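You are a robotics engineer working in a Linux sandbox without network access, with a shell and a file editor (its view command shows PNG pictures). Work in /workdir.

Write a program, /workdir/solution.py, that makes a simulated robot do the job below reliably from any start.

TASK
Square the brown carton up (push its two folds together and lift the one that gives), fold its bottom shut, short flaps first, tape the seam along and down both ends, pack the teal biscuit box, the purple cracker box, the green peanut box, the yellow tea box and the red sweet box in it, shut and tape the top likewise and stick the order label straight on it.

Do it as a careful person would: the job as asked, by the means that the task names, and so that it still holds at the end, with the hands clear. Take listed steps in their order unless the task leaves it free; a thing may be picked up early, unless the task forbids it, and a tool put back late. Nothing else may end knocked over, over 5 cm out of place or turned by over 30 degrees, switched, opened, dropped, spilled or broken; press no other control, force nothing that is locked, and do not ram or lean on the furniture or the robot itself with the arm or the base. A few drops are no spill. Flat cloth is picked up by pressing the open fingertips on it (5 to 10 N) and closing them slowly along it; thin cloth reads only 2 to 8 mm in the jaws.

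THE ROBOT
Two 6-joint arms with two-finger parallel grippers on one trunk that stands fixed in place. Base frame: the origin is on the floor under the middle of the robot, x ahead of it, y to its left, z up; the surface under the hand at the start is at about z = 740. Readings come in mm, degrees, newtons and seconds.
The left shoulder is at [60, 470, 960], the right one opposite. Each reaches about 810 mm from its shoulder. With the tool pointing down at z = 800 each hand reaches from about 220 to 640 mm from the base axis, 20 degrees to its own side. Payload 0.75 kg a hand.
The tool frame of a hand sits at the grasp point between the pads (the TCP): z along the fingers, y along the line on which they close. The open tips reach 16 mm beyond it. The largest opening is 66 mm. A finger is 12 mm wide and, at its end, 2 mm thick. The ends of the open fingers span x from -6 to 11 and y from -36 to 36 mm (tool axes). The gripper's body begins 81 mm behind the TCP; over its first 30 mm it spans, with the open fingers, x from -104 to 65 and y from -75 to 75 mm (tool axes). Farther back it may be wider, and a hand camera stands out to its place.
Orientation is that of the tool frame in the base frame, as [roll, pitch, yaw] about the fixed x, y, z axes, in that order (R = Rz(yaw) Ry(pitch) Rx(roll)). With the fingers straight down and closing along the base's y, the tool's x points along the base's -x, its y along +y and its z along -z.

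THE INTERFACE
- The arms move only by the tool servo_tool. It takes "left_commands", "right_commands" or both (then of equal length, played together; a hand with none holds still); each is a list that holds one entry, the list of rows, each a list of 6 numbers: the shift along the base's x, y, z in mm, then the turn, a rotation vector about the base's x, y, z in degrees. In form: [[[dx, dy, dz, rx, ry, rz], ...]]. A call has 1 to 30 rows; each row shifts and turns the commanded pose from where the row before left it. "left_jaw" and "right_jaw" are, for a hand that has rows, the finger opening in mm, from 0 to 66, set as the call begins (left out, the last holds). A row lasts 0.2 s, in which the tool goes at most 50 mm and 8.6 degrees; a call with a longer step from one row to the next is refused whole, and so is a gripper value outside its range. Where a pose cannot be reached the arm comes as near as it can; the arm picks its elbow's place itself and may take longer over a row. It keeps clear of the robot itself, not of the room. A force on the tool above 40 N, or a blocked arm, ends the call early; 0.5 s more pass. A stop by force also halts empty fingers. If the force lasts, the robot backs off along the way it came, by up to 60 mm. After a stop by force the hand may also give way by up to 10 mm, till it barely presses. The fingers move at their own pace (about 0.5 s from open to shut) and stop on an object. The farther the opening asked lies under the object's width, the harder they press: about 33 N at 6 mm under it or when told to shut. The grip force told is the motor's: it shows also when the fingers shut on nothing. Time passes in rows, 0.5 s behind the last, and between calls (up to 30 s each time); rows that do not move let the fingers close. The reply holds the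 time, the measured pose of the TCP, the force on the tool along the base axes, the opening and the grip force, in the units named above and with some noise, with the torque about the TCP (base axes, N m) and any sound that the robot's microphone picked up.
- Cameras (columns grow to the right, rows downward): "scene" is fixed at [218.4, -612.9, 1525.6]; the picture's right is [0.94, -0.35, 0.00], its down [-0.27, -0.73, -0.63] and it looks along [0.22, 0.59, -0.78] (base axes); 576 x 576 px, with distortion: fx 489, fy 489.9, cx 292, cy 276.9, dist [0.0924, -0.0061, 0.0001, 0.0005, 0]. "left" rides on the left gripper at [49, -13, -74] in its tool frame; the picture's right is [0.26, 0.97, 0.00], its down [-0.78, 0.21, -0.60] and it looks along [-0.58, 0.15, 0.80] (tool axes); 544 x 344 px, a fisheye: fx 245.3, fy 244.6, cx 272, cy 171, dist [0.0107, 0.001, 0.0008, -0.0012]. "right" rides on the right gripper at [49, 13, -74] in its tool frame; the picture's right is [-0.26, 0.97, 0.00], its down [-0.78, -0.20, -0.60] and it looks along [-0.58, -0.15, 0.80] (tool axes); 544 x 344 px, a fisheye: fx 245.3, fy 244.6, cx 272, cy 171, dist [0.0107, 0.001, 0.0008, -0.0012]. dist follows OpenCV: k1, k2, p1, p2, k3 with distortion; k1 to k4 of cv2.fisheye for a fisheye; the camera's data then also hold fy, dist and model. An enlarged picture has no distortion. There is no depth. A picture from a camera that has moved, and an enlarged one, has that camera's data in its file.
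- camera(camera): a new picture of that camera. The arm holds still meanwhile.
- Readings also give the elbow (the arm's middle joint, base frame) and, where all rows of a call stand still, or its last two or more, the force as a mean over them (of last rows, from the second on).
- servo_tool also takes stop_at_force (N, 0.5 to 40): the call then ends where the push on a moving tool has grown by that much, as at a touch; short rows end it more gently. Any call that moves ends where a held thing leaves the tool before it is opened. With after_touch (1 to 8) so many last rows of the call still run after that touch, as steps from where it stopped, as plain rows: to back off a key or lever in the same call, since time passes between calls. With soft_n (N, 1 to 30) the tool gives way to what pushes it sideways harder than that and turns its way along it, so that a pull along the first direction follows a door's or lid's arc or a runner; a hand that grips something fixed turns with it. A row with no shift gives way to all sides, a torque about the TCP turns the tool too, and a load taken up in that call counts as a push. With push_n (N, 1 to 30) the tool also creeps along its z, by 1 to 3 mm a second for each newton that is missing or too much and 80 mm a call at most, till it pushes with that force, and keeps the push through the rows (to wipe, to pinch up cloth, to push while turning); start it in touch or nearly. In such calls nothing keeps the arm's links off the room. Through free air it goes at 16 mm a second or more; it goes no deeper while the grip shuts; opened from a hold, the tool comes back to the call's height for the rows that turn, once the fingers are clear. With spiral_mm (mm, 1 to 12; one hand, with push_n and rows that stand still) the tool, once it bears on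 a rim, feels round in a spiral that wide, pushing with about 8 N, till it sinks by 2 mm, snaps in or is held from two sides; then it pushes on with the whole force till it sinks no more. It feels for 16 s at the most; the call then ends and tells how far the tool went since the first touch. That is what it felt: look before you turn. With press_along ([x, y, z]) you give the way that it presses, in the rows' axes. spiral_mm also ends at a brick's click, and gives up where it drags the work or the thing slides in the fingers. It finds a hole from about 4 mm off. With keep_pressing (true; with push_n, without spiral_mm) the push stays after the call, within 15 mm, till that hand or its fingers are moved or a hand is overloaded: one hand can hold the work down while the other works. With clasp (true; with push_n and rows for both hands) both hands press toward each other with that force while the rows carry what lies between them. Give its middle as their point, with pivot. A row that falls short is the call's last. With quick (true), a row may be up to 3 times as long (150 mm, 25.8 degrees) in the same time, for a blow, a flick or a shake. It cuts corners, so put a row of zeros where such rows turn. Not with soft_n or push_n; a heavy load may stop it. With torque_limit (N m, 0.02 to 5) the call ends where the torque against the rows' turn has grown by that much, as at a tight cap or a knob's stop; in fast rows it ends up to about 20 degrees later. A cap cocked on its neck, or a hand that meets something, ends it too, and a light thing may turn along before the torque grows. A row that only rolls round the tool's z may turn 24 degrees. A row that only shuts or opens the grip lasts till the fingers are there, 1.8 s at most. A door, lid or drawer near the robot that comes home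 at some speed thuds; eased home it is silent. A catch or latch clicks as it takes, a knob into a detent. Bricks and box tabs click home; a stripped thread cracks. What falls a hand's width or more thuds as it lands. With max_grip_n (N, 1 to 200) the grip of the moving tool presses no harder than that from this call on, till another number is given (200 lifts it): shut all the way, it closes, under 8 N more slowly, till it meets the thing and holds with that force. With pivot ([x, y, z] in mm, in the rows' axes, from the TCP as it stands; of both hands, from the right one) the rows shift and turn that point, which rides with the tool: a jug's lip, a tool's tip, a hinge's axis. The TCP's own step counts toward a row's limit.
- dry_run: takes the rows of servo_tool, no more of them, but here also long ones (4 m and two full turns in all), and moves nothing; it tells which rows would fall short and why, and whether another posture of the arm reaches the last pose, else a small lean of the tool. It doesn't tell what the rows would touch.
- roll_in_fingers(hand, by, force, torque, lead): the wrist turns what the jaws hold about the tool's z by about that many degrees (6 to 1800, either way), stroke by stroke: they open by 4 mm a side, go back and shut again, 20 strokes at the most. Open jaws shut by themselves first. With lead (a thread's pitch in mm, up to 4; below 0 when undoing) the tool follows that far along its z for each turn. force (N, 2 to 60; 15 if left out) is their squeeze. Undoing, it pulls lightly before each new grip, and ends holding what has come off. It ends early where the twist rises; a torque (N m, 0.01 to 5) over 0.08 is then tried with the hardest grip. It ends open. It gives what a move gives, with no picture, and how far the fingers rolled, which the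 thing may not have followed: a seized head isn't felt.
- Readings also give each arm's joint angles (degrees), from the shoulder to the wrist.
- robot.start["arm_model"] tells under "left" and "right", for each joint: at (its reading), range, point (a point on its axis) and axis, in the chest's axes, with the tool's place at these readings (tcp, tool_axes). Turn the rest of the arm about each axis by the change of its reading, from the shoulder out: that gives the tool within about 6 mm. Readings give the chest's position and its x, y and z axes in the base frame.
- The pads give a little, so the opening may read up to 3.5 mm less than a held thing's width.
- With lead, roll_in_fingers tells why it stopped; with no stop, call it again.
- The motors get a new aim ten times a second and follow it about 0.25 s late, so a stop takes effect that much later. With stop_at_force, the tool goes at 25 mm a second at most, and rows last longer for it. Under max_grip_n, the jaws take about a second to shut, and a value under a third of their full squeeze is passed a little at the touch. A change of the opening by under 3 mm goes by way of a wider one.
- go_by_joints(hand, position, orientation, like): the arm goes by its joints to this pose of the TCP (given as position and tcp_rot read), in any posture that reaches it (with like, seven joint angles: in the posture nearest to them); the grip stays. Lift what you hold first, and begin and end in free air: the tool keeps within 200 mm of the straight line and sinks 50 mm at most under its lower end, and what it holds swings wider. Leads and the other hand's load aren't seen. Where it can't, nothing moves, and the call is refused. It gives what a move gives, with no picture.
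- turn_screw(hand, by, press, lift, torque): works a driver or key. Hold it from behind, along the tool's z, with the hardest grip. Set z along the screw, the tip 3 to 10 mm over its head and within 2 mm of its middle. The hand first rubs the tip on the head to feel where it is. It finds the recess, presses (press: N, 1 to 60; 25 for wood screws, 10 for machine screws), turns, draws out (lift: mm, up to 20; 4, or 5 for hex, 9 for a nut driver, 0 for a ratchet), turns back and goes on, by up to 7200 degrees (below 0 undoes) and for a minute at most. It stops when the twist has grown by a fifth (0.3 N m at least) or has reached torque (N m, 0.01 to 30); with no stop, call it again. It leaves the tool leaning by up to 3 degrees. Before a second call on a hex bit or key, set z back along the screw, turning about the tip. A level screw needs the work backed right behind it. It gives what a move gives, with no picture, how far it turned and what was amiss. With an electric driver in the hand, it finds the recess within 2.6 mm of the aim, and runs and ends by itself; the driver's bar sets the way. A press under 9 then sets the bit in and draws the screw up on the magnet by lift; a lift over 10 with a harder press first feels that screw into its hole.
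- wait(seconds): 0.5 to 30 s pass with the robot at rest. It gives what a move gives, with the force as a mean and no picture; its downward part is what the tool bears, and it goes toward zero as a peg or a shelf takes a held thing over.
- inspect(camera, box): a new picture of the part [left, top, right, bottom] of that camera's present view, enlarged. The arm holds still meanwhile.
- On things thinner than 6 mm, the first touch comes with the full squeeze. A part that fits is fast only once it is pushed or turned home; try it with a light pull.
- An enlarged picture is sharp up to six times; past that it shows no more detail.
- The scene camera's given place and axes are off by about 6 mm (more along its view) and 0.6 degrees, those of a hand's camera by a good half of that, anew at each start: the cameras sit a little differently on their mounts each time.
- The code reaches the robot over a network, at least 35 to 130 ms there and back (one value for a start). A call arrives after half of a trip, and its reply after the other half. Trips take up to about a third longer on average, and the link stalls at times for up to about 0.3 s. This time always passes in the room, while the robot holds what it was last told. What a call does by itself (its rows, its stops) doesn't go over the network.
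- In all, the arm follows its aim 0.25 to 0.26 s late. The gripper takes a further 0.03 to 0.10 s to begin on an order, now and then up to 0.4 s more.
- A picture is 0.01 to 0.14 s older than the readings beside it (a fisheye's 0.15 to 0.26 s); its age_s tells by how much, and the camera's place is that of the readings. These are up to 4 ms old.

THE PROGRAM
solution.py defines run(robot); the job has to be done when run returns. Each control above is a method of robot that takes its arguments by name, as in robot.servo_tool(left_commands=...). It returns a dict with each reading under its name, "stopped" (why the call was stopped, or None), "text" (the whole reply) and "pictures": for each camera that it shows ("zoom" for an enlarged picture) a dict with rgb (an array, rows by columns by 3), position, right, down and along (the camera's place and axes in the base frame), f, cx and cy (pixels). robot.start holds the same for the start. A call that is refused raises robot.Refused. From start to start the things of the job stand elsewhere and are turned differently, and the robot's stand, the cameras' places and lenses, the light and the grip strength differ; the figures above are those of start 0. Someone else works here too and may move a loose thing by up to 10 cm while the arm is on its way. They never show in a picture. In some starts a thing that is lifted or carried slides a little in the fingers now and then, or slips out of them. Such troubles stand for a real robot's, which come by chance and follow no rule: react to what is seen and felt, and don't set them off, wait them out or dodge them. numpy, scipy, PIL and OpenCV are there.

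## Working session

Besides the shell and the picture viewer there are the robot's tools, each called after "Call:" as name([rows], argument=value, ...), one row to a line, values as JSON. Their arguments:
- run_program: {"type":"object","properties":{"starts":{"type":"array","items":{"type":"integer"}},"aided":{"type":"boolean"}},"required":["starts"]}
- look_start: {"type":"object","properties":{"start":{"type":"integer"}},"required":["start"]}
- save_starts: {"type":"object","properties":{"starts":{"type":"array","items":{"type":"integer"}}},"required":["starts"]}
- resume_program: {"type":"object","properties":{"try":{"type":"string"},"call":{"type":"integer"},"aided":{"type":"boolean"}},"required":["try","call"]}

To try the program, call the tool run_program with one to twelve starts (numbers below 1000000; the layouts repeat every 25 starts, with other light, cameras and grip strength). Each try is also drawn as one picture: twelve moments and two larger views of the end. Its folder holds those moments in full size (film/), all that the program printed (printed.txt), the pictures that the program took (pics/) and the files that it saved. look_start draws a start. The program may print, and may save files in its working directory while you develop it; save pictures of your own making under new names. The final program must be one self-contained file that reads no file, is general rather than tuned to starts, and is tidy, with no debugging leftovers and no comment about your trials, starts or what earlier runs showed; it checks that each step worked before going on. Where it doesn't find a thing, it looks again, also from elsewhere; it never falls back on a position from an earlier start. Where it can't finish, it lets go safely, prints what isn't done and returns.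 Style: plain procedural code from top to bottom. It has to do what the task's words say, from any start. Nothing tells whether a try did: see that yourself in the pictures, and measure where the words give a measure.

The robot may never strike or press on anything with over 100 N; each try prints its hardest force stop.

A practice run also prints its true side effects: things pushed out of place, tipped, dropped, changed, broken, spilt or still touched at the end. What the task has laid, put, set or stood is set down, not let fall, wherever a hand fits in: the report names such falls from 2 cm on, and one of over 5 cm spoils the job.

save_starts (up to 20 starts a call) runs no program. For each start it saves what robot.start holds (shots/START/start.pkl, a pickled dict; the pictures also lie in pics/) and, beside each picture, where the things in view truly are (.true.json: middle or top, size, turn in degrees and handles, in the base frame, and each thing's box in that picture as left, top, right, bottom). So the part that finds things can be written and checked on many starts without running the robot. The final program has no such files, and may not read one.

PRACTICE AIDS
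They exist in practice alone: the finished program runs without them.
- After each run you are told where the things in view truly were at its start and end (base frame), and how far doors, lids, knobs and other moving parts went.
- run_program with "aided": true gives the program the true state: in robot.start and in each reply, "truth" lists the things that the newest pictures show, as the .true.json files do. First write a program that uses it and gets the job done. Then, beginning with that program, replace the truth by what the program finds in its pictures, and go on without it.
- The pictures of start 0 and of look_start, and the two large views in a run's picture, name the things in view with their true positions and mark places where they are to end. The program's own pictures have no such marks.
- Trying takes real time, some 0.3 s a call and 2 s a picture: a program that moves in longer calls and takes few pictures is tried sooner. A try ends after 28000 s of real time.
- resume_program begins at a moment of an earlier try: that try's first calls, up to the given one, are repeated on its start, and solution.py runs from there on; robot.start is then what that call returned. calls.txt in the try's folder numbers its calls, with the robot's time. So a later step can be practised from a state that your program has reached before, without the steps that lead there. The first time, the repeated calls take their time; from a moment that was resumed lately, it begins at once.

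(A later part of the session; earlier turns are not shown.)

Call:
run_program(starts=[209,210,212,213,215,216,217,218,219,220,221,222])

```text
start 209: the program ran to its end; ended at 1146 s after 617 calls; force stops 0; side effects: green peanut box was let fall 2 cm into its place; picture: runs/085_start209/film.png
truly, at the start (base frame, mm): brown carton middle [398.0, 49.0, 742.0], turned -83.0 degrees; teal biscuit box middle [353.0, 225.0, 758.0], turned -7.0 degrees; brown carton inside top [349.0, 43.0, 818.0], turned -83.0 degrees; purple cracker box middle [343.0, 319.0, 760.0], turned 6.0 degrees; green peanut box middle [630.0, 161.0, 757.0], turned 37.0 degrees; yellow tea box middle [491.0, 260.0, 761.0], turned 147.0 degrees; red sweet box middle [606.0, 283.0, 753.0], turned 104.0 degrees; order label middle [639.0, -127.0, 815.0], turned -88.0 degrees; brown carton back bottom flap middle [322.0, -111.0, 751.0], turned to 0.0 degrees (shut 90.0, open 0.0); brown carton right bottom flap middle [330.0, -145.0, 744.0], turned to -0.0 degrees (shut 90.0, open 0.0); brown carton front bottom flap middle [305.0, 38.0, 742.0], turned to 0.0 degrees (shut 90.0, open 0.0); brown carton back wall middle [416.0, -100.0, 751.0], turned to 178.0 degrees (shut 90.0, open 0.0); brown carton left bottom flap middle [305.0, 73.0, 748.0], turned to 0.0 degrees (shut 90.0, open 0.0); brown carton left top flap middle [484.0, 94.0, 748.0], turned to 0.0 degrees (shut 90.0, open 0.0); brown carton right wall middle [420.0, -135.0, 744.0], turned to 2.0 degrees (shut 90.0, open 0.0); brown carton left wall middle [394.0, 84.0, 748.0], turned to 2.0 degrees (shut 90.0, open 0.0)
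truly, at the end (base frame, mm): brown carton middle [487.0, 68.0, 797.0], turned -79.0 degrees; brown carton inside top [411.0, 54.0, 748.0], turned -79.0 degrees; order label middle [380.0, 44.0, 855.0], turned 12.0 degrees; blue towel middle [385.0, -545.0, 767.0], its own corners [[467.0, -512.0, 768.0], [392.0, -566.0, 752.0], [437.0, -632.0, 756.0], [357.0, -468.0, 748.0]], 21% lying open; white tray middle [389.0, -540.0, 754.0], turned -90.0 degrees; brown carton left wall middle [390.0, 161.0, 797.0], turned to 88.3 degrees (shut 90.0, open 0.0); brown carton left top flap middle [399.0, 124.0, 849.0], turned to 89.9 degrees (shut 90.0, open 0.0); yellow collar middle [547.0, -463.0, 762.0], turned 90.0 degrees; red ticket holder middle [572.0, -518.0, 766.0], turned 180.0 degrees; silver stem middle [600.0, -462.0, 796.0], turned 90.0 degrees
truly, parts that move: brown carton back bottom flap turns from 90 (shut) to 0 (open) degrees: 0 at the start, -6.7 to 90.4 on the way, 90 at the end; brown carton right bottom flap turns from 90 (shut) to 0 (open) degrees: -0 at the start, -0 to 155.2 on the way, 89.7 at the end; brown carton front bottom flap turns from 90 (shut) to 0 (open) degrees: 0 at the start, 0 to 90.4 on the way, 90 at the end; brown carton back wall turns from 90 (shut) to 0 (open) degrees: 178 at the start, 45 to 178 on the way, 91.7 at the end; brown carton left bottom flap turns from 90 (shut) to 0 (open) degrees: 0 at the start, 0 to 155.1 on the way, 89.7 at the end; brown carton left top flap turns from 90 (shut) to 0 (open) degrees: 0 at the start, 0 to 141.4 on the way, 89.9 at the end; brown carton right wall turns from 90 (shut) to 0 (open) degrees: 2 at the start, 2 to 135 on the way, 88.3 at the end; brown carton left wall turns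 from 90 (shut) to 0 (open) degrees: 2 at the start, 2 to 91.6 on the way, 88.3 at the end

start 210: the program ran to its end; ended at 1091 s after 648 calls; force stops 0; side effects: none; picture: runs/085_start210/film.png
truly, at the start (base frame, mm): brown carton middle [434.0, 39.0, 742.0], turned -96.0 degrees; teal biscuit box middle [469.0, 217.0, 758.0], turned 171.0 degrees; brown carton inside top [385.0, 44.0, 818.0], turned -96.0 degrees; purple cracker box middle [397.0, 302.0, 760.0], turned 12.0 degrees; green peanut box middle [693.0, 186.0, 757.0], turned -75.0 degrees; yellow tea box middle [591.0, 227.0, 761.0], turned 100.0 degrees; red sweet box middle [668.0, 325.0, 753.0], turned 143.0 degrees; order label middle [633.0, -108.0, 815.0], turned -98.0 degrees; brown carton left wall middle [438.0, 74.0, 748.0], turned to 2.0 degrees (shut 90.0, open 0.0); brown carton back bottom flap middle [325.0, -100.0, 751.0], turned to 0.0 degrees (shut 90.0, open 0.0); brown carton left bottom flap middle [348.0, 83.0, 748.0], turned to 0.0 degrees (shut 90.0, open 0.0); brown carton front bottom flap middle [341.0, 49.0, 742.0], turned to 0.0 degrees (shut 90.0, open 0.0); brown carton left top flap middle [527.0, 65.0, 748.0], turned to 0.0 degrees (shut 90.0, open 0.0); brown carton right bottom flap middle [326.0, -136.0, 744.0], turned to -0.0 degrees (shut 90.0, open 0.0); brown carton back wall middle [419.0, -110.0, 751.0], turned to 178.0 degrees (shut 90.0, open 0.0); brown carton right wall middle [415.0, -145.0, 744.0], turned to 2.0 degrees (shut 90.0, open 0.0)
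truly, at the end (base frame, mm): brown carton middle [468.0, 130.0, 797.0], turned -81.0 degrees; order label middle [354.0, 112.0, 855.0], turned 10.0 degrees; blue towel middle [385.0, -545.0, 767.0], its own corners [[467.0, -512.0, 768.0], [392.0, -566.0, 752.0], [437.0, -632.0, 756.0], [357.0, -468.0, 748.0]], 21% lying open; white tray middle [389.0, -540.0, 754.0], turned -90.0 degrees; brown carton left top flap middle [382.0, 190.0, 849.0], turned to 90.0 degrees (shut 90.0, open 0.0); brown carton left wall middle [375.0, 227.0, 797.0], turned to 88.4 degrees (shut 90.0, open 0.0); brown carton back top flap middle [354.0, 109.0, 853.0], turned to 90.3 degrees (shut 90.0, open 0.0); yellow collar middle [547.0, -463.0, 762.0], turned 90.0 degrees; red tape gun middle [498.0, -323.0, 769.0], turned -3.0 degrees; brown carton front top flap middle [430.0, 125.0, 853.0], turned to 90.2 degrees (shut 90.0, open 0.0); brown carton back wall middle [316.0, 103.0, 797.0], turned to 91.6 degrees (shut 90.0, open 0.0); red ticket holder middle [572.0, -518.0, 766.0], turned 180.0 degrees; silver stem middle [600.0, -462.0, 796.0], turned 90.0 degrees
truly, parts that move: brown carton left wall turns from 90 (shut) to 0 (open) degrees: 2 at the start, 2 to 91.8 on the way, 88.4 at the end; brown carton back bottom flap turns from 90 (shut) to 0 (open) degrees: 0 at the start, -6.2 to 90.3 on the way, 90 at the end; brown carton left bottom flap turns from 90 (shut) to 0 (open) degrees: 0 at the start, 0 to 150.5 on the way, 89.7 at the end; brown carton front bottom flap turns from 90 (shut) to 0 (open) degrees: 0 at the start, 0 to 90.3 on the way, 90 at the end; brown carton left top flap turns from 90 (shut) to 0 (open) degrees: 0 at the start, 0 to 141.4 on the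 way, 90 at the end; brown carton right bottom flap turns from 90 (shut) to 0 (open) degrees: -0 at the start, -0 to 149.3 on the way, 89.7 at the end; brown carton back wall turns from 90 (shut) to 0 (open) degrees: 178 at the start, 45 to 178 on the way, 91.6 at the end; brown carton right wall turns from 90 (shut) to 0 (open) degrees: 2 at the start, 2 to 135 on the way, 88.4 at the end

start 212: the program ran to its end; ended at 1665 s after 988 calls; force stops 0; side effects: purple cracker box was let fall 2 cm into its place; red sweet box was let fall 2 cm into its place; picture: runs/085_start212/film.png
truly, at the start (base frame, mm): brown carton middle [362.0, -67.0, 742.0], turned -91.0 degrees; teal biscuit box middle [362.0, 116.0, 758.0], turned 13.0 degrees; brown carton inside top [312.0, -66.0, 818.0], turned -91.0 degrees; purple cracker box middle [422.0, 207.0, 760.0], turned 167.0 degrees; green peanut box middle [627.0, 143.0, 757.0], turned 106.0 degrees; yellow tea box middle [529.0, 117.0, 761.0], turned -172.0 degrees; red sweet box middle [556.0, -36.0, 753.0], turned -58.0 degrees; order label middle [616.0, -258.0, 815.0], turned -90.0 degrees; brown carton left wall middle [362.0, -32.0, 748.0], turned to 2.0 degrees (shut 90.0, open 0.0); brown carton back bottom flap middle [265.0, -215.0, 751.0], turned to 0.0 degrees (shut 90.0, open 0.0); brown carton back wall middle [359.0, -217.0, 751.0], turned to 178.0 degrees (shut 90.0, open 0.0); brown carton left bottom flap middle [272.0, -30.0, 748.0], turned to 0.0 degrees (shut 90.0, open 0.0); brown carton left top flap middle [452.0, -33.0, 748.0], turned to 0.0 degrees (shut 90.0, open 0.0); brown carton front bottom flap middle [268.0, -65.0, 742.0], turned to 0.0 degrees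 (shut 90.0, open 0.0); brown carton back top flap middle [453.0, -218.0, 751.0], turned to 0.0 degrees (shut 90.0, open 0.0); brown carton front top flap middle [455.0, -69.0, 742.0], turned to 0.0 degrees (shut 90.0, open 0.0)
truly, at the end (base frame, mm): brown carton middle [483.0, -36.0, 797.0], turned -74.0 degrees; order label middle [383.0, -71.0, 855.0], turned 15.0 degrees; blue towel middle [386.0, -645.0, 767.0], its own corners [[467.0, -612.0, 768.0], [392.0, -666.0, 752.0], [437.0, -732.0, 756.0], [357.0, -568.0, 748.0]], 21% lying open; white tray middle [389.0, -640.0, 754.0], turned -90.0 degrees; red tape gun middle [540.0, -417.0, 769.0], turned 15.0 degrees; yellow collar middle [547.0, -563.0, 762.0], turned 90.0 degrees; brown carton right top flap middle [430.0, -132.0, 849.0], turned to 90.4 degrees (shut 90.0, open 0.0); brown carton right wall middle [442.0, -168.0, 797.0], turned to 87.6 degrees (shut 90.0, open 0.0); silver stem middle [600.0, -562.0, 796.0], turned 90.0 degrees; brown carton back top flap middle [374.0, -75.0, 853.0], turned to 90.3 degrees (shut 90.0, open 0.0); red ticket holder middle [572.0, -618.0, 766.0], turned -180.0 degrees; brown carton back wall middle [338.0, -86.0, 797.0], turned to 92.4 degrees (shut 90.0, open 0.0)
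truly, parts that move: brown carton left wall turns from 90 (shut) to 0 (open) degrees: 2 at the start, 2 to 93.4 on the way, 87.6 at the end; brown carton back bottom flap turns from 90 (shut) to 0 (open) degrees: 0 at the start, -15.9 to 90.5 on the way, 90 at the end; brown carton back wall turns from 90 (shut) to 0 (open) degrees: 178 at the start, 45 to 178 on the way, 92.4 at the end; brown carton left bottom flap turns from 90 (shut) to 0 (open) degrees: 0 at the start, 0 to 157.6 on the way, 89.7 at the end; brown carton left top flap turns from 90 (shut) to 0 (open) degrees: 0 at the start, 0 to 152.9 on the way, 92.4 at the end; brown carton front bottom flap turns from 90 (shut) to 0 (open) degrees: 0 at the start, -7.9 to 90.5 on the way, 90 at the end; brown carton back top flap turns from 90 (shut) to 0 (open) degrees: 0 at the start, -7.5 to 90.4 on the way, 90.3 at the end; brown carton front top flap turns from 90 (shut) to 0 (open) degrees: 0 at the start, -8.1 to 90.4 on the way, 90.3 at the end
Taping again: no tape was seen down an end.
Trying again: the left arm was stopped: stopped in row 4 (left hand): the held thing left the tool; the commanded pose is now the measured one.
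Trying again: the fingers did not get astride a short flap.
Trying again: the fingers did not get astride a short flap.
Trying again: the fingers did not get astride a short flap.
Trying again: the fingers did not get astride a short flap.

start 213: the program ran to its end; ended at 1345 s after 775 calls; force stops 0; side effects: green peanut box was let fall 3 cm into its place; picture: runs/085_start213/film.png
truly, at the start (base frame, mm): brown carton middle [419.0, -159.0, 742.0], turned -89.0 degrees; teal biscuit box middle [435.0, 18.0, 758.0], turned 0.0 degrees; brown carton inside top [369.0, -160.0, 818.0], turned -89.0 degrees; purple cracker box middle [403.0, 111.0, 760.0], turned -15.0 degrees; green peanut box middle [631.0, 95.0, 757.0], turned -106.0 degrees; yellow tea box middle [668.0, -180.0, 761.0], turned -98.0 degrees; red sweet box middle [536.0, 52.0, 753.0], turned -91.0 degrees; order label middle [626.0, -325.0, 815.0], turned -97.0 degrees; brown carton back wall middle [421.0, -309.0, 751.0], turned to 178.0 degrees (shut 90.0, open 0.0); brown carton back bottom flap middle [327.0, -310.0, 751.0], turned to 0.0 degrees (shut 90.0, open 0.0); brown carton back top flap middle [514.0, -308.0, 751.0], turned to 0.0 degrees (shut 90.0, open 0.0); red tape gun middle [454.0, -528.0, 769.0], turned 1.0 degrees; brown carton front bottom flap middle [325.0, -160.0, 742.0], turned to 0.0 degrees (shut 90.0, open 0.0); brown carton left wall middle [419.0, -124.0, 748.0], turned to 2.0 degrees (shut 90.0, open 0.0); brown carton front top flap middle [513.0, -158.0, 742.0], turned to 0.0 degrees (shut 90.0, open 0.0); brown carton left bottom flap middle [329.0, -125.0, 748.0], turned to 0.0 degrees (shut 90.0, open 0.0)
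truly, at the end (base frame, mm): brown carton middle [491.0, -82.0, 797.0], turned -71.0 degrees; brown carton inside top [418.0, -108.0, 748.0], turned -71.0 degrees; order label middle [389.0, -123.0, 855.0], turned 19.0 degrees; red tape gun middle [465.0, -531.0, 769.0], turned 0.0 degrees; brown carton right top flap middle [443.0, -180.0, 849.0], turned to 90.3 degrees (shut 90.0, open 0.0); brown carton right wall middle [456.0, -216.0, 797.0], turned to 87.9 degrees (shut 90.0, open 0.0); brown carton back top flap middle [384.0, -125.0, 853.0], turned to 90.3 degrees (shut 90.0, open 0.0); brown carton back wall middle [348.0, -138.0, 797.0], turned to 92.1 degrees (shut 90.0, open 0.0); blue towel middle [385.0, -745.0, 767.0], its own corners [[467.0, -712.0, 768.0], [392.0, -766.0, 752.0], [437.0, -832.0, 756.0], [357.0, -668.0, 748.0]], 21% lying open; white tray middle [389.0, -740.0, 754.0], turned -90.0 degrees; brown carton front top flap middle [455.0, -95.0, 853.0], turned to 90.2 degrees (shut 90.0, open 0.0)
truly, parts that move: brown carton back wall turns from 90 (shut) to 0 (open) degrees: 178 at the start, 45 to 178 on the way, 92.1 at the end; brown carton back bottom flap turns from 90 (shut) to 0 (open) degrees: 0 at the start, -7 to 90.4 on the way, 90 at the end; brown carton back top flap turns from 90 (shut) to 0 (open) degrees: 0 at the start, -1.3 to 90.4 on the way, 90.3 at the end; brown carton front bottom flap turns from 90 (shut) to 0 (open) degrees: 0 at the start, 0 to 90.4 on the way, 90 at the end; brown carton left wall turns from 90 (shut) to 0 (open) degrees: 2 at the start, 2 to 135 on the way, 87.9 at the end; brown carton front top flap turns from 90 (shut) to 0 (open) degrees: 0 at the start, 0 to 90.4 on the way, 90.2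 at the end; brown carton left bottom flap turns from 90 (shut) to 0 (open) degrees: 0 at the start, 0 to 156.4 on the way, 89.7 at the end; brown carton left top flap turns from 90 (shut) to 0 (open) degrees: 0 at the start, -0.1 to 144 on the way, 90 at the end
Trying again: the carton lifted without opening.

start 215: the program ran to its end; ended at 1115 s after 661 calls; force stops 0; side effects: purple cracker box was let fall 2 cm into its place; green peanut box was let fall 2 cm into its place; picture: runs/085_start215/film.png
truly, at the start (base frame, mm): brown carton middle [401.0, -193.0, 742.0], turned -108.0 degrees; teal biscuit box middle [457.0, 67.0, 758.0], turned 92.0 degrees; brown carton inside top [353.0, -178.0, 818.0], turned -108.0 degrees; purple cracker box middle [316.0, 123.0, 760.0], turned -16.0 degrees; green peanut box middle [604.0, -234.0, 757.0], turned 168.0 degrees; yellow tea box middle [613.0, -30.0, 761.0], turned -46.0 degrees; red sweet box middle [563.0, 96.0, 753.0], turned -36.0 degrees; order label middle [565.0, -354.0, 815.0], turned -92.0 degrees; brown carton back wall middle [355.0, -335.0, 751.0], turned to 178.0 degrees (shut 90.0, open 0.0); brown carton back bottom flap middle [265.0, -307.0, 751.0], turned to 0.0 degrees (shut 90.0, open 0.0); brown carton front bottom flap middle [311.0, -164.0, 742.0], turned to 0.0 degrees (shut 90.0, open 0.0); brown carton left wall middle [411.0, -159.0, 748.0], turned to 2.0 degrees (shut 90.0, open 0.0); brown carton left bottom flap middle [326.0, -132.0, 748.0], turned to 0.0 degrees (shut 90.0, open 0.0); brown carton back top flap middle [444.0, -364.0, 751.0], turned to 0.0 degrees (shut 90.0, open 0.0); brown carton front top flap middle [490.0,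 -221.0, 742.0], turned to 0.0 degrees (shut 90.0, open 0.0); brown carton left top flap middle [497.0, -187.0, 748.0], turned to 0.0 degrees (shut 90.0, open 0.0)
truly, at the end (base frame, mm): brown carton middle [426.0, -107.0, 797.0], turned -47.0 degrees; order label middle [346.0, -181.0, 855.0], turned 43.0 degrees; brown carton back top flap middle [346.0, -190.0, 853.0], turned to 90.2 degrees (shut 90.0, open 0.0); brown carton back wall middle [318.0, -216.0, 797.0], turned to 92.6 degrees (shut 90.0, open 0.0); brown carton right top flap middle [421.0, -216.0, 849.0], turned to 90.4 degrees (shut 90.0, open 0.0); brown carton right wall middle [449.0, -243.0, 797.0], turned to 87.4 degrees (shut 90.0, open 0.0); brown carton front top flap middle [398.0, -133.0, 853.0], turned to 90.3 degrees (shut 90.0, open 0.0); blue towel middle [336.0, -745.0, 767.0], its own corners [[417.0, -712.0, 768.0], [342.0, -766.0, 752.0], [387.0, -832.0, 756.0], [307.0, -668.0, 748.0]], 21% lying open; red tape gun middle [520.0, -535.0, 769.0], turned -6.0 degrees; brown carton left top flap middle [323.0, -106.0, 848.0], turned to 92.1 degrees (shut 90.0, open 0.0); brown carton back bottom flap middle [346.0, -190.0, 742.0], turned to 90.0 degrees (shut 90.0, open 0.0); white tray middle [339.0, -740.0, 754.0], turned -90.0 degrees; yellow collar middle [497.0, -663.0, 762.0], turned 90.0 degrees; silver stem middle [550.0, -662.0, 796.0], turned 90.0 degrees; label feeder middle [591.0, -355.0, 777.0], turned -92.0 degrees; brown carton left wall middle [296.0, -80.0, 797.0], turned to 87.4 degrees (shut 90.0, open 0.0)
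truly, parts that move: brown carton back wall turns from 90 (shut) to 0 (open) degrees: 178 at the start, 45 to 178 on the way, 92.6 at the end; brown carton back bottom flap turns from 90 (shut) to 0 (open) degrees: 0 at the start, -5.3 to 90.4 on the way, 90 at the end; brown carton front bottom flap turns from 90 (shut) to 0 (open) degrees: 0 at the start, 0 to 90.4 on the way, 90 at the end; brown carton left wall turns from 90 (shut) to 0 (open) degrees: 2 at the start, 2 to 90.9 on the way, 87.4 at the end; brown carton left bottom flap turns from 90 (shut) to 0 (open) degrees: 0 at the start, 0 to 151.9 on the way, 89.7 at the end; brown carton back top flap turns from 90 (shut) to 0 (open) degrees: 0 at the start, -0.7 to 90.4 on the way, 90.2 at the end; brown carton front top flap turns from 90 (shut) to 0 (open) degrees: 0 at the start, 0 to 90.4 on the way, 90.3 at the end; brown carton left top flap turns from 90 (shut) to 0 (open) degrees: 0 at the start, 0 to 152.5 on the way, 92.1 at the end

start 216: the program ran to its end; ended at 541 s after 335 calls; force stops 0; side effects: none; picture: runs/085_start216/film.png
truly, at the start (base frame, mm): brown carton middle [371.0, -7.0, 742.0], turned -88.0 degrees; teal biscuit box middle [328.0, 166.0, 758.0], turned -4.0 degrees; brown carton inside top [321.0, -9.0, 818.0], turned -88.0 degrees; purple cracker box middle [336.0, 263.0, 760.0], turned 1.0 degrees; green peanut box middle [578.0, 98.0, 757.0], turned -130.0 degrees; yellow tea box middle [555.0, 230.0, 761.0], turned 33.0 degrees; red sweet box middle [694.0, 200.0, 753.0], turned 122.0 degrees; order label middle [640.0, -134.0, 815.0], turned -93.0 degrees; brown carton back bottom flap middle [283.0, -161.0, 751.0],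 turned to 0.0 degrees (shut 90.0, open 0.0); brown carton front bottom flap middle [277.0, -11.0, 742.0], turned to 0.0 degrees (shut 90.0, open 0.0); brown carton left bottom flap middle [280.0, 24.0, 748.0], turned to 0.0 degrees (shut 90.0, open 0.0); brown carton back wall middle [377.0, -157.0, 751.0], turned to 178.0 degrees (shut 90.0, open 0.0); brown carton left wall middle [370.0, 28.0, 748.0], turned to 2.0 degrees (shut 90.0, open 0.0); brown carton left top flap middle [459.0, 31.0, 748.0], turned to 0.0 degrees (shut 90.0, open 0.0); brown carton back top flap middle [470.0, -154.0, 751.0], turned to 0.0 degrees (shut 90.0, open 0.0); brown carton front top flap middle [465.0, -4.0, 742.0], turned to 0.0 degrees (shut 90.0, open 0.0)
truly, at the end (base frame, mm): brown carton middle [351.0, -181.0, 871.0], turned -32.0 degrees; teal biscuit box middle [328.0, 166.0, 758.0], turned -4.0 degrees; brown carton inside top [392.0, -116.0, 921.0], turned -32.0 degrees; purple cracker box middle [336.0, 263.0, 760.0], turned 1.0 degrees; green peanut box middle [579.0, 98.0, 757.0], turned -129.0 degrees; yellow tea box middle [555.0, 230.0, 761.0], turned 33.0 degrees; red sweet box middle [694.0, 200.0, 753.0], turned 122.0 degrees; order label middle [640.0, -134.0, 815.0], turned -93.0 degrees; blue towel middle [385.0, -595.0, 767.0], its own corners [[467.0, -562.0, 768.0], [392.0, -616.0, 752.0], [437.0, -682.0, 756.0], [357.0, -518.0, 748.0]], 21% lying open; white tray middle [389.0, -590.0, 754.0], turned -90.0 degrees; brown carton front bottom flap middle [372.0, -149.0, 927.0], turned to 90.4 degrees (shut 90.0, open 0.0); red tape gun middle [492.0, -403.0, 769.0], turned -2.0 degrees; brown carton front top flap middle [352.0, -180.0, 778.0],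 turned to 1.8 degrees (shut 90.0, open 0.0); brown carton left bottom flap middle [332.0, -79.0, 920.0], turned to 94.3 degrees (shut 90.0, open 0.0); brown carton right wall middle [489.0, -177.0, 871.0], turned to 87.8 degrees (shut 90.0, open 0.0); yellow collar middle [547.0, -513.0, 762.0], turned 90.0 degrees
truly, parts that move: brown carton back bottom flap turns from 90 (shut) to 0 (open) degrees: 0 at the start, -13.4 to 90.5 on the way, 90.4 at the end; brown carton front bottom flap turns from 90 (shut) to 0 (open) degrees: 0 at the start, -0.3 to 90.4 on the way, 90.4 at the end; brown carton left bottom flap turns from 90 (shut) to 0 (open) degrees: 0 at the start, 0 to 156.6 on the way, 94.3 at the end; brown carton back wall turns from 90 (shut) to 0 (open) degrees: 178 at the start, 45 to 178 on the way, 92.2 at the end; brown carton left wall turns from 90 (shut) to 0 (open) degrees: 2 at the start, 2 to 93.5 on the way, 87.8 at the end; brown carton left top flap turns from 90 (shut) to 0 (open) degrees: 0 at the start, 0 to 0 on the way, -0 at the end; brown carton back top flap turns from 90 (shut) to 0 (open) degrees: 0 at the start, -0.8 to 7.8 on the way, 1.9 at the end; brown carton front top flap turns from 90 (shut) to 0 (open) degrees: 0 at the start, 0 to 2.1 on the way, 1.8 at the end
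Trying again: the right arm was stopped: stopped in row 21 (right hand): the held thing left the tool; the commanded pose is now the measured one.
Trying again: the right hand cannot get at the gun.
Trying again: the right hand cannot get at the gun.
Trying again: the right hand cannot get at the gun.
Trying again: the right hand cannot get at the gun.
Trying again: the right hand cannot get at the gun.
Trying again: the right hand cannot get at the gun.
Trying again: the right hand cannot get at the gun.
Trying again: the right hand cannot get at the gun.
Stopped: the right hand cannot get at the gun. Not done: shutting and taping its bottom, turning it over, packing the boxes, shutting and taping its top, labelling it.

start 217: the program ran to its end; ended at 1223 s after 702 calls; force stops 0; side effects: teal biscuit box was let fall 2 cm into its place; picture: runs/085_start217/film.png
truly, at the start (base frame, mm): brown carton middle [438.0, -146.0, 742.0], turned -87.0 degrees; teal biscuit box middle [351.0, 69.0, 758.0], turned 5.0 degrees; brown carton inside top [388.0, -148.0, 818.0], turned -87.0 degrees; purple cracker box middle [323.0, 168.0, 760.0], turned 4.0 degrees; green peanut box middle [540.0, 26.0, 757.0], turned 15.0 degrees; yellow tea box middle [672.0, 147.0, 761.0], turned 80.0 degrees; red sweet box middle [564.0, 116.0, 753.0], turned 43.0 degrees; order label middle [627.0, -228.0, 815.0], turned -97.0 degrees; brown carton back bottom flap middle [351.0, -300.0, 751.0], turned to 0.0 degrees (shut 90.0, open 0.0); brown carton front bottom flap middle [344.0, -150.0, 742.0], turned to 0.0 degrees (shut 90.0, open 0.0); brown carton left bottom flap middle [346.0, -115.0, 748.0], turned to 0.0 degrees (shut 90.0, open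 0.0); brown carton back wall middle [444.0, -296.0, 751.0], turned to 178.0 degrees (shut 90.0, open 0.0); brown carton left wall middle [436.0, -111.0, 748.0], turned to 2.0 degrees (shut 90.0, open 0.0); brown carton back top flap middle [538.0, -292.0, 751.0], turned to 0.0 degrees (shut 90.0, open 0.0); brown carton front top flap middle [531.0, -142.0, 742.0], turned to 0.0 degrees (shut 90.0, open 0.0); brown carton left top flap middle [526.0, -107.0, 748.0], turned to 0.0 degrees (shut 90.0, open 0.0)
truly, at the end (base frame, mm): brown carton middle [488.0, -15.0, 797.0], turned -91.0 degrees; brown carton inside top [412.0, -14.0, 748.0], turned -91.0 degrees; order label middle [378.0, -17.0, 855.0], turned -2.0 degrees; blue towel middle [386.0, -695.0, 767.0], its own corners [[467.0, -662.0, 768.0], [392.0, -716.0, 752.0], [437.0, -782.0, 756.0], [357.0, -618.0, 748.0]], 21% lying open; white tray middle [389.0, -690.0, 754.0], turned -90.0 degrees; brown carton right wall middle [409.0, -128.0, 797.0], turned to 87.6 degrees (shut 90.0, open 0.0); yellow collar middle [547.0, -613.0, 762.0], turned 90.0 degrees; brown carton right top flap middle [409.0, -90.0, 849.0], turned to 90.3 degrees (shut 90.0, open 0.0); red tape gun middle [571.0, -458.0, 769.0], turned 8.0 degrees
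truly, parts that move: brown carton back bottom flap turns from 90 (shut) to 0 (open) degrees: 0 at the start, -6.2 to 90.4 on the way, 90 at the end; brown carton front bottom flap turns from 90 (shut) to 0 (open) degrees: 0 at the start, 0 to 90.4 on the way, 90 at the end; brown carton left bottom flap turns from 90 (shut) to 0 (open) degrees: 0 at the start, 0 to 155.5 on the way, 89.7 at the end; brown carton back wall turns from 90 (shut) to 0 (open) degrees: 178 at the start, 45 to 178 on the way, 92.4 at the end; brown carton left wall turns from 90 (shut) to 0 (open) degrees: 2 at the start, 2 to 92.2 on the way, 87.6 at the end; brown carton back top flap turns from 90 (shut) to 0 (open) degrees: 0 at the start, -0.6 to 90.3 on the way, 90.2 at the end; brown carton front top flap turns from 90 (shut) to 0 (open) degrees: 0 at the start, 0 to 90.4 on the way, 90.2 at the end; brown carton left top flap turns from 90 (shut) to 0 (open) degrees: 0 at the start, 0 to 143.9 on the way, 89.9 at the end

start 218: the program ran to its end; ended at 1426 s after 814 calls; force stops 0; side effects: none; picture: runs/085_start218/film.png
truly, at the start (base frame, mm): brown carton middle [396.0, -104.0, 742.0], turned -85.0 degrees; teal biscuit box middle [491.0, 66.0, 758.0], turned -167.0 degrees; brown carton inside top [347.0, -108.0, 818.0], turned -85.0 degrees; purple cracker box middle [349.0, 131.0, 760.0], turned -76.0 degrees; green peanut box middle [626.0, -112.0, 757.0], turned -84.0 degrees; yellow tea box middle [490.0, 165.0, 761.0], turned -5.0 degrees; red sweet box middle [650.0, 136.0, 753.0], turned 30.0 degrees; order label middle [634.0, -298.0, 815.0], turned -85.0 degrees; blue towel middle [385.0, -695.0, 767.0], its own corners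 [[467.0, -662.0, 768.0], [392.0, -716.0, 752.0], [437.0, -782.0, 756.0], [357.0, -618.0, 748.0]], 21% lying open; white tray middle [389.0, -690.0, 754.0], turned -90.0 degrees; brown carton left bottom flap middle [304.0, -77.0, 748.0], turned to 0.0 degrees (shut 90.0, open 0.0); brown carton left wall middle [393.0, -69.0, 748.0], turned to 2.0 degrees (shut 90.0, open 0.0); brown carton front bottom flap middle [303.0, -112.0, 742.0], turned to 0.0 degrees (shut 90.0, open 0.0); red ticket holder middle [572.0, -668.0, 766.0], turned 180.0 degrees; yellow collar middle [547.0, -613.0, 762.0], turned 90.0 degrees; silver foot middle [564.0, -755.0, 761.0], turned 90.0 degrees
truly, at the end (base frame, mm): brown carton middle [491.0, -75.0, 797.0], turned -61.0 degrees; order label middle [395.0, -126.0, 855.0], turned 28.0 degrees; brown carton back wall middle [359.0, -153.0, 797.0], turned to 92.3 degrees (shut 90.0, open 0.0); brown carton back top flap middle [393.0, -135.0, 853.0], turned to 90.3 degrees (shut 90.0, open 0.0); brown carton right top flap middle [459.0, -180.0, 848.0], turned to 91.9 degrees (shut 90.0, open 0.0); brown carton left top flap middle [391.0, -49.0, 849.0], turned to 90.0 degrees (shut 90.0, open 0.0); brown carton back bottom flap middle [393.0, -135.0, 742.0], turned to 90.0 degrees (shut 90.0, open 0.0); brown carton front top flap middle [458.0, -93.0, 853.0], turned to 90.2 degrees (shut 90.0, open 0.0); brown carton right wall middle [479.0, -212.0, 797.0], turned to 87.7 degrees (shut 90.0, open 0.0); brown carton left wall middle [372.0, -16.0, 797.0], turned to 87.7 degrees (shut 90.0, open 0.0)
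truly, parts that move: brown carton left bottom flap turns from 90 (shut) to 0 (open) degrees: 0 at the start, 0 to 154.4 on the way, 89.7 at the end; brown carton left wall turns from 90 (shut) to 0 (open) degrees: 2 at the start, 2 to 92 on the way, 87.7 at the end; brown carton front bottom flap turns from 90 (shut) to 0 (open) degrees: 0 at the start, 0 to 90.4 on the way, 90 at the end; brown carton back bottom flap turns from 90 (shut) to 0 (open) degrees: 0 at the start, -4.4 to 90.4 on the way, 90 at the end; brown carton right bottom flap turns from 90 (shut) to 0 (open) degrees: -0 at the start, -0 to 154 on the way, 89.7 at the end; brown carton back wall turns from 90 (shut) to 0 (open) degrees: 178 at the start, 45 to 178 on the way, 92.3 at the end; brown carton right wall turns from 90 (shut) to 0 (open) degrees: 2 at the start, 2 to 135 on the way, 87.7 at the end; brown carton right top flap turns from 90 (shut) to 0 (open) degrees: -0 at the start, -0 to 152.2 on the way, 91.9 at the end
Trying again: the yellow box slipped in the fingers.

start 219: the program ran to its end; ended at 1199 s after 699 calls; force stops 0; side effects: none; picture: runs/085_start219/film.png
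truly, at the start (base frame, mm): brown carton middle [479.0, -87.0, 742.0], turned -93.0 degrees; teal biscuit box middle [411.0, 126.0, 758.0], turned -3.0 degrees; brown carton inside top [429.0, -84.0, 818.0], turned -93.0 degrees; purple cracker box middle [399.0, 203.0, 760.0], turned 3.0 degrees; green peanut box middle [538.0, 171.0, 757.0], turned -10.0 degrees; yellow tea box middle [682.0, 170.0, 761.0], turned 80.0 degrees; red sweet box middle [621.0, 71.0, 753.0], turned -33.0 degrees; order label middle [683.0, -130.0, 815.0], turned -104.0 degrees; brown carton front bottom flap middle [385.0, -82.0, 742.0], turned to 0.0 degrees (shut 90.0, open 0.0); brown carton left bottom flap middle [391.0, -47.0, 748.0], turned to 0.0 degrees (shut 90.0, open 0.0); brown carton back bottom flap middle [376.0, -231.0, 751.0], turned to 0.0 degrees (shut 90.0, open 0.0); brown carton left wall middle [481.0, -52.0, 748.0], turned to 2.0 degrees (shut 90.0, open 0.0); brown carton back wall middle [470.0, -237.0, 751.0], turned to 178.0 degrees (shut 90.0, open 0.0); brown carton left top flap middle [571.0, -58.0, 748.0], turned to 0.0 degrees (shut 90.0, open 0.0); brown carton front top flap middle [573.0, -93.0, 742.0], turned to 0.0 degrees (shut 90.0, open 0.0); brown carton back top flap middle [563.0, -243.0, 751.0], turned to 0.0 degrees (shut 90.0, open 0.0)
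truly, at the end (base frame, mm): brown carton middle [453.0, -149.0, 797.0], turned -42.0 degrees; order label middle [683.0, -130.0, 815.0], turned -104.0 degrees; brown carton back top flap middle [380.0, -239.0, 853.0], turned to 90.0 degrees (shut 90.0, open 0.0); brown carton back wall middle [355.0, -268.0, 797.0], turned to 92.1 degrees (shut 90.0, open 0.0); brown carton right top flap middle [458.0, -258.0, 849.0], turned to 90.8 degrees (shut 90.0, open 0.0); brown carton left top flap middle [350.0, -158.0, 847.0], turned to 92.5 degrees (shut 90.0, open 0.0); brown carton front top flap middle [427.0, -178.0, 853.0], turned to 90.4 degrees (shut 90.0, open 0.0); brown carton right wall middle [487.0, -283.0, 797.0], turned to 87.9 degrees (shut 90.0, open 0.0); blue towel middle [435.0, -645.0, 767.0], its own corners [[517.0, -612.0, 768.0], [442.0, -666.0, 752.0], [487.0, -732.0, 756.0], [407.0, -568.0, 748.0]], 21% lying open; white tray middle [439.0, -640.0, 754.0], turned -90.0 degrees; brown carton left wall middle [320.0, -134.0, 797.0], turned to 87.9 degrees (shut 90.0, open 0.0); brown carton left bottom flap middle [350.0, -158.0, 745.0], turned to 89.7 degrees (shut 90.0, open 0.0); brown carton front bottom flap middle [427.0, -178.0, 742.0], turned to 90.0 degrees (shut 90.0, open 0.0)
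truly, parts that move: brown carton front bottom flap turns from 90 (shut) to 0 (open) degrees: 0 at the start, 0 to 90.5 on the way, 90 at the end; brown carton left bottom flap turns from 90 (shut) to 0 (open) degrees: 0 at the start, 0 to 156.2 on the way, 89.7 at the end; brown carton back bottom flap turns from 90 (shut) to 0 (open) degrees: 0 at the start, -6.7 to 90.4 on the way, 90 at the end; brown carton left wall turns from 90 (shut) to 0 (open) degrees: 2 at the start, 2 to 91.5 on the way, 87.9 at the end; brown carton back wall turns from 90 (shut) to 0 (open) degrees: 178 at the start, 45 to 178 on the way, 92.1 at the end; brown carton left top flap turns from 90 (shut) to 0 (open) degrees: 0 at the start, 0 to 152.8 on the way, 92.5 at the end; brown carton front top flap turns from 90 (shut) to 0 (open) degrees: 0 at the start, 0 to 90.4 on the way, 90.4 at the end; brown carton back top flap turns from 90 (shut) to 0 (open) degrees: 0 at the start, -1.5 to 90.4 on the way, 90 at the end
Trying again: the right hand cannot get at the carton's right end.
Trying again: the right hand cannot get at the carton's right end.
Trying again: the right hand cannot get at the carton's right end.
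Stopped: the right hand cannot get at the carton's right end. Not done: labelling it.

start 220: the program ran to its end; ended at 1131 s after 685 calls; force stops 3, the hardest at 42 N; side effects: tape gun is still touched; picture: runs/085_start220/film.png
truly, at the start (base frame, mm): brown carton middle [407.0, 4.0, 742.0], turned -73.0 degrees; teal biscuit box middle [365.0, 171.0, 758.0], turned 0.0 degrees; brown carton inside top [360.0, -11.0, 818.0], turned -73.0 degrees; purple cracker box middle [330.0, 254.0, 760.0], turned 16.0 degrees; green peanut box middle [532.0, 233.0, 757.0], turned 44.0 degrees; yellow tea box middle [677.0, 227.0, 761.0], turned 30.0 degrees; red sweet box middle [600.0, 54.0, 753.0], turned -101.0 degrees; order label middle [633.0, -195.0, 815.0], turned -83.0 degrees; brown carton front bottom flap middle [317.0, -24.0, 742.0], turned to 0.0 degrees (shut 90.0, open 0.0); brown carton back bottom flap middle [361.0, -167.0, 751.0], turned to 0.0 degrees (shut 90.0, open 0.0); brown carton left bottom flap middle [311.0, 11.0, 748.0], turned to 0.0 degrees (shut 90.0, open 0.0); brown carton back wall middle [451.0, -140.0, 751.0], turned to 178.0 degrees (shut 90.0, open 0.0); brown carton left wall middle [397.0, 37.0, 748.0], turned to 2.0 degrees (shut 90.0, open 0.0); brown carton right bottom flap middle [375.0, -199.0, 744.0], turned to -0.0 degrees (shut 90.0, open 0.0); brown carton right wall middle [461.0, -173.0, 744.0], turned to 2.0 degrees (shut 90.0, open 0.0); brown carton left top flap middle [483.0, 64.0, 748.0], turned to 0.0 degrees (shut 90.0, open 0.0)
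truly, at the end (base frame, mm): brown carton middle [435.0, -20.0, 797.0], turned -36.0 degrees; order label middle [633.0, -195.0, 815.0], turned -83.0 degrees; red tape gun middle [390.0, -92.0, 1209.0], turned 103.0 degrees; brown carton front top flap middle [413.0, -51.0, 853.0], turned to 90.3 degrees (shut 90.0, open 0.0); brown carton left top flap middle [333.0, -40.0, 849.0], turned to 90.0 degrees (shut 90.0, open 0.0); brown carton back top flap middle [372.0, -117.0, 853.0], turned to 90.1 degrees (shut 90.0, open 0.0); brown carton right top flap middle [452.0, -128.0, 848.0], turned to 92.0 degrees (shut 90.0, open 0.0); brown carton left wall middle [302.0, -19.0, 797.0], turned to 87.8 degrees (shut 90.0, open 0.0)
truly, parts that move: brown carton front bottom flap turns from 90 (shut) to 0 (open) degrees: 0 at the start, 0 to 90.3 on the way, 90 at the end; brown carton back bottom flap turns from 90 (shut) to 0 (open) degrees: 0 at the start, -11.4 to 90.3 on the way, 90 at the end; brown carton left bottom flap turns from 90 (shut) to 0 (open) degrees: 0 at the start, 0 to 151.9 on the way, 89.7 at the end; brown carton back wall turns from 90 (shut) to 0 (open) degrees: 178 at the start, 45 to 178 on the way, 92.2 at the end; brown carton left wall turns from 90 (shut) to 0 (open) degrees: 2 at the start, 2 to 93 on the way, 87.8 at the end; brown carton right bottom flap turns from 90 (shut) to 0 (open) degrees: -0 at the start, -0 to 150.3 on the way, 89.7 at the end; brown carton right wall turns from 90 (shut) to 0 (open) degrees: 2 at the start, 2 to 135 on the way, 87.8 at the end; brown carton left top flap turns from 90 (shut) to 0 (open) degrees: 0 at the start, 0 to 143.9 on the way, 90 at the end
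Trying again: the fingers missed the purple box.
Trying again: the right hand cannot get at the gun's place.
Trying again: the right hand cannot get at the gun's place.
Trying again: the right hand cannot get at the gun's place.
Trying again: the right hand cannot get at the gun's place.
Stopped: the right hand cannot get at the gun's place. Not done: shutting and taping its top, labelling it.

start 221: the program ran to its end; ended at 1548 s after 879 calls; force stops 0; side effects: none; picture: runs/085_start221/film.png
truly, at the start (base frame, mm): brown carton middle [434.0, 50.0, 742.0], turned -90.0 degrees; teal biscuit box middle [359.0, 225.0, 758.0], turned 2.0 degrees; brown carton inside top [384.0, 50.0, 818.0], turned -90.0 degrees; purple cracker box middle [364.0, 305.0, 760.0], turned -2.0 degrees; green peanut box middle [668.0, 220.0, 757.0], turned 57.0 degrees; yellow tea box middle [504.0, 305.0, 761.0], turned 2.0 degrees; red sweet box middle [667.0, 115.0, 753.0], turned 4.0 degrees; order label middle [649.0, -145.0, 815.0], turned -90.0 degrees; brown carton left bottom flap middle [344.0, 85.0, 748.0], turned to 0.0 degrees (shut 90.0, open 0.0); brown carton back bottom flap middle [340.0, -100.0, 751.0], turned to 0.0 degrees (shut 90.0, open 0.0); brown carton left wall middle [434.0, 85.0, 748.0], turned to 2.0 degrees (shut 90.0, open 0.0); brown carton front bottom flap middle [340.0, 50.0, 742.0], turned to 0.0 degrees (shut 90.0, open 0.0); brown carton back wall middle [434.0, -100.0, 751.0], turned to 178.0 degrees (shut 90.0, open 0.0); brown carton left top flap middle [524.0, 85.0, 748.0], turned to 0.0 degrees (shut 90.0, open 0.0); brown carton front top flap middle [528.0, 50.0, 742.0], turned to 0.0 degrees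 (shut 90.0, open 0.0); brown carton back top flap middle [528.0, -100.0, 751.0], turned to 0.0 degrees (shut 90.0, open 0.0)
truly, at the end (base frame, mm): brown carton middle [488.0, 87.0, 797.0], turned -60.0 degrees; order label middle [390.0, 54.0, 855.0], turned 29.0 degrees; blue towel middle [385.0, -545.0, 767.0], its own corners [[467.0, -512.0, 768.0], [392.0, -566.0, 752.0], [437.0, -632.0, 756.0], [357.0, -468.0, 748.0]], 21% lying open; white tray middle [389.0, -540.0, 754.0], turned -90.0 degrees; red tape gun middle [474.0, -315.0, 769.0], turned 1.0 degrees; yellow collar middle [547.0, -463.0, 762.0], turned 90.0 degrees; brown carton left wall middle [367.0, 144.0, 797.0], turned to 88.3 degrees (shut 90.0, open 0.0); brown carton left top flap middle [387.0, 111.0, 849.0], turned to 90.0 degrees (shut 90.0, open 0.0); red ticket holder middle [572.0, -518.0, 766.0], turned 180.0 degrees; silver stem middle [600.0, -462.0, 796.0], turned 90.0 degrees; black parts block middle [594.0, -490.0, 752.0], turned -90.0 degrees
truly, parts that move: brown carton left bottom flap turns from 90 (shut) to 0 (open) degrees: 0 at the start, 0 to 154.4 on the way, 89.7 at the end; brown carton back bottom flap turns from 90 (shut) to 0 (open) degrees: 0 at the start, -5.5 to 90.4 on the way, 90 at the end; brown carton left wall turns from 90 (shut) to 0 (open) degrees: 2 at the start, 2 to 93.2 on the way, 88.3 at the end; brown carton front bottom flap turns from 90 (shut) to 0 (open) degrees: 0 at the start, -0.4 to 90.5 on the way, 90 at the end; brown carton back wall turns from 90 (shut) to 0 (open) degrees: 178 at the start, 45 to 178 on the way, 91.7 at the end; brown carton left top flap turns from 90 (shut) to 0 (open) degrees: 0 at the start, 0 to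 141.4 on the way, 90 at the end; brown carton front top flap turns from 90 (shut) to 0 (open) degrees: 0 at the start, -1.1 to 90.3 on the way, 90.2 at the end; brown carton back top flap turns from 90 (shut) to 0 (open) degrees: 0 at the start, -1.7 to 90.3 on the way, 90.3 at the end
Trying again: the right arm was stopped: stopped in row 9 (right hand): the held thing left the tool; the commanded pose is now the measured one.
Trying again: the roller did not get on to the carton's top.
Trying again: the right hand cannot get at the seam.
Trying again: the green box slipped in the fingers.

start 222: the program ran to its end; ended at 1142 s after 648 calls; force stops 0; side effects: none; picture: runs/085_start222/film.png
truly, at the start (base frame, mm): brown carton middle [377.0, 65.0, 742.0], turned -86.0 degrees; teal biscuit box middle [378.0, 231.0, 758.0], turned -5.0 degrees; brown carton inside top [328.0, 61.0, 818.0], turned -86.0 degrees; purple cracker box middle [378.0, 304.0, 760.0], turned 4.0 degrees; green peanut box middle [512.0, 245.0, 757.0], turned 8.0 degrees; yellow tea box middle [625.0, 290.0, 761.0], turned -154.0 degrees; red sweet box middle [668.0, 145.0, 753.0], turned 130.0 degrees; order label middle [618.0, -134.0, 815.0], turned -91.0 degrees; brown carton back wall middle [389.0, -84.0, 751.0], turned to 178.0 degrees (shut 90.0, open 0.0); brown carton back bottom flap middle [295.0, -92.0, 751.0], turned to 0.0 degrees (shut 90.0, open 0.0); brown carton front bottom flap middle [284.0, 58.0, 742.0], turned to 0.0 degrees (shut 90.0, open 0.0); brown carton left wall middle [374.0, 100.0, 748.0], turned to 2.0 degrees (shut 90.0, open 0.0); brown carton back top flap middle [482.0, -77.0, 751.0], turned to 0.0 degrees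 (shut 90.0, open 0.0); brown carton left bottom flap middle [285.0, 93.0, 748.0], turned to 0.0 degrees (shut 90.0, open 0.0); brown carton front top flap middle [471.0, 73.0, 742.0], turned to 0.0 degrees (shut 90.0, open 0.0); brown carton left top flap middle [464.0, 107.0, 748.0], turned to 0.0 degrees (shut 90.0, open 0.0)
truly, at the end (base frame, mm): brown carton middle [493.0, 59.0, 797.0], turned -81.0 degrees; brown carton inside top [417.0, 47.0, 748.0], turned -81.0 degrees; order label middle [387.0, 35.0, 855.0], turned 9.0 degrees; blue towel middle [385.0, -545.0, 767.0], its own corners [[467.0, -512.0, 768.0], [392.0, -566.0, 752.0], [437.0, -632.0, 756.0], [357.0, -468.0, 748.0]], 21% lying open; white tray middle [389.0, -540.0, 754.0], turned -90.0 degrees; red tape gun middle [445.0, -290.0, 769.0], turned -4.0 degrees; yellow collar middle [547.0, -463.0, 762.0], turned 90.0 degrees; red ticket holder middle [572.0, -518.0, 766.0], turned 180.0 degrees; silver stem middle [600.0, -462.0, 796.0], turned 90.0 degrees; black parts block middle [594.0, -490.0, 752.0], turned -90.0 degrees
truly, parts that move: brown carton back wall turns from 90 (shut) to 0 (open) degrees: 178 at the start, 45 to 178 on the way, 92.6 at the end; brown carton back bottom flap turns from 90 (shut) to 0 (open) degrees: 0 at the start, -7 to 90.4 on the way, 90 at the end; brown carton front bottom flap turns from 90 (shut) to 0 (open) degrees: 0 at the start, 0 to 90.4 on the way, 90 at the end; brown carton left wall turns from 90 (shut) to 0 (open) degrees: 2 at the start, 2 to 92.8 on the way, 87.4 at the end; brown carton back top flap turns from 90 (shut) to 0 (open) degrees: 0 at the start, -1.5 to 90.4 on the way, 90.2 at the end; brown carton left bottom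 flap turns from 90 (shut) to 0 (open) degrees: 0 at the start, 0 to 153.4 on the way, 89.7 at the end; brown carton front top flap turns from 90 (shut) to 0 (open) degrees: 0 at the start, 0 to 90.4 on the way, 90.3 at the end; brown carton left top flap turns from 90 (shut) to 0 (open) degrees: 0 at the start, 0 to 152.7 on the way, 92.3 at the end
Trying again: the yellow box is not where it was.
```

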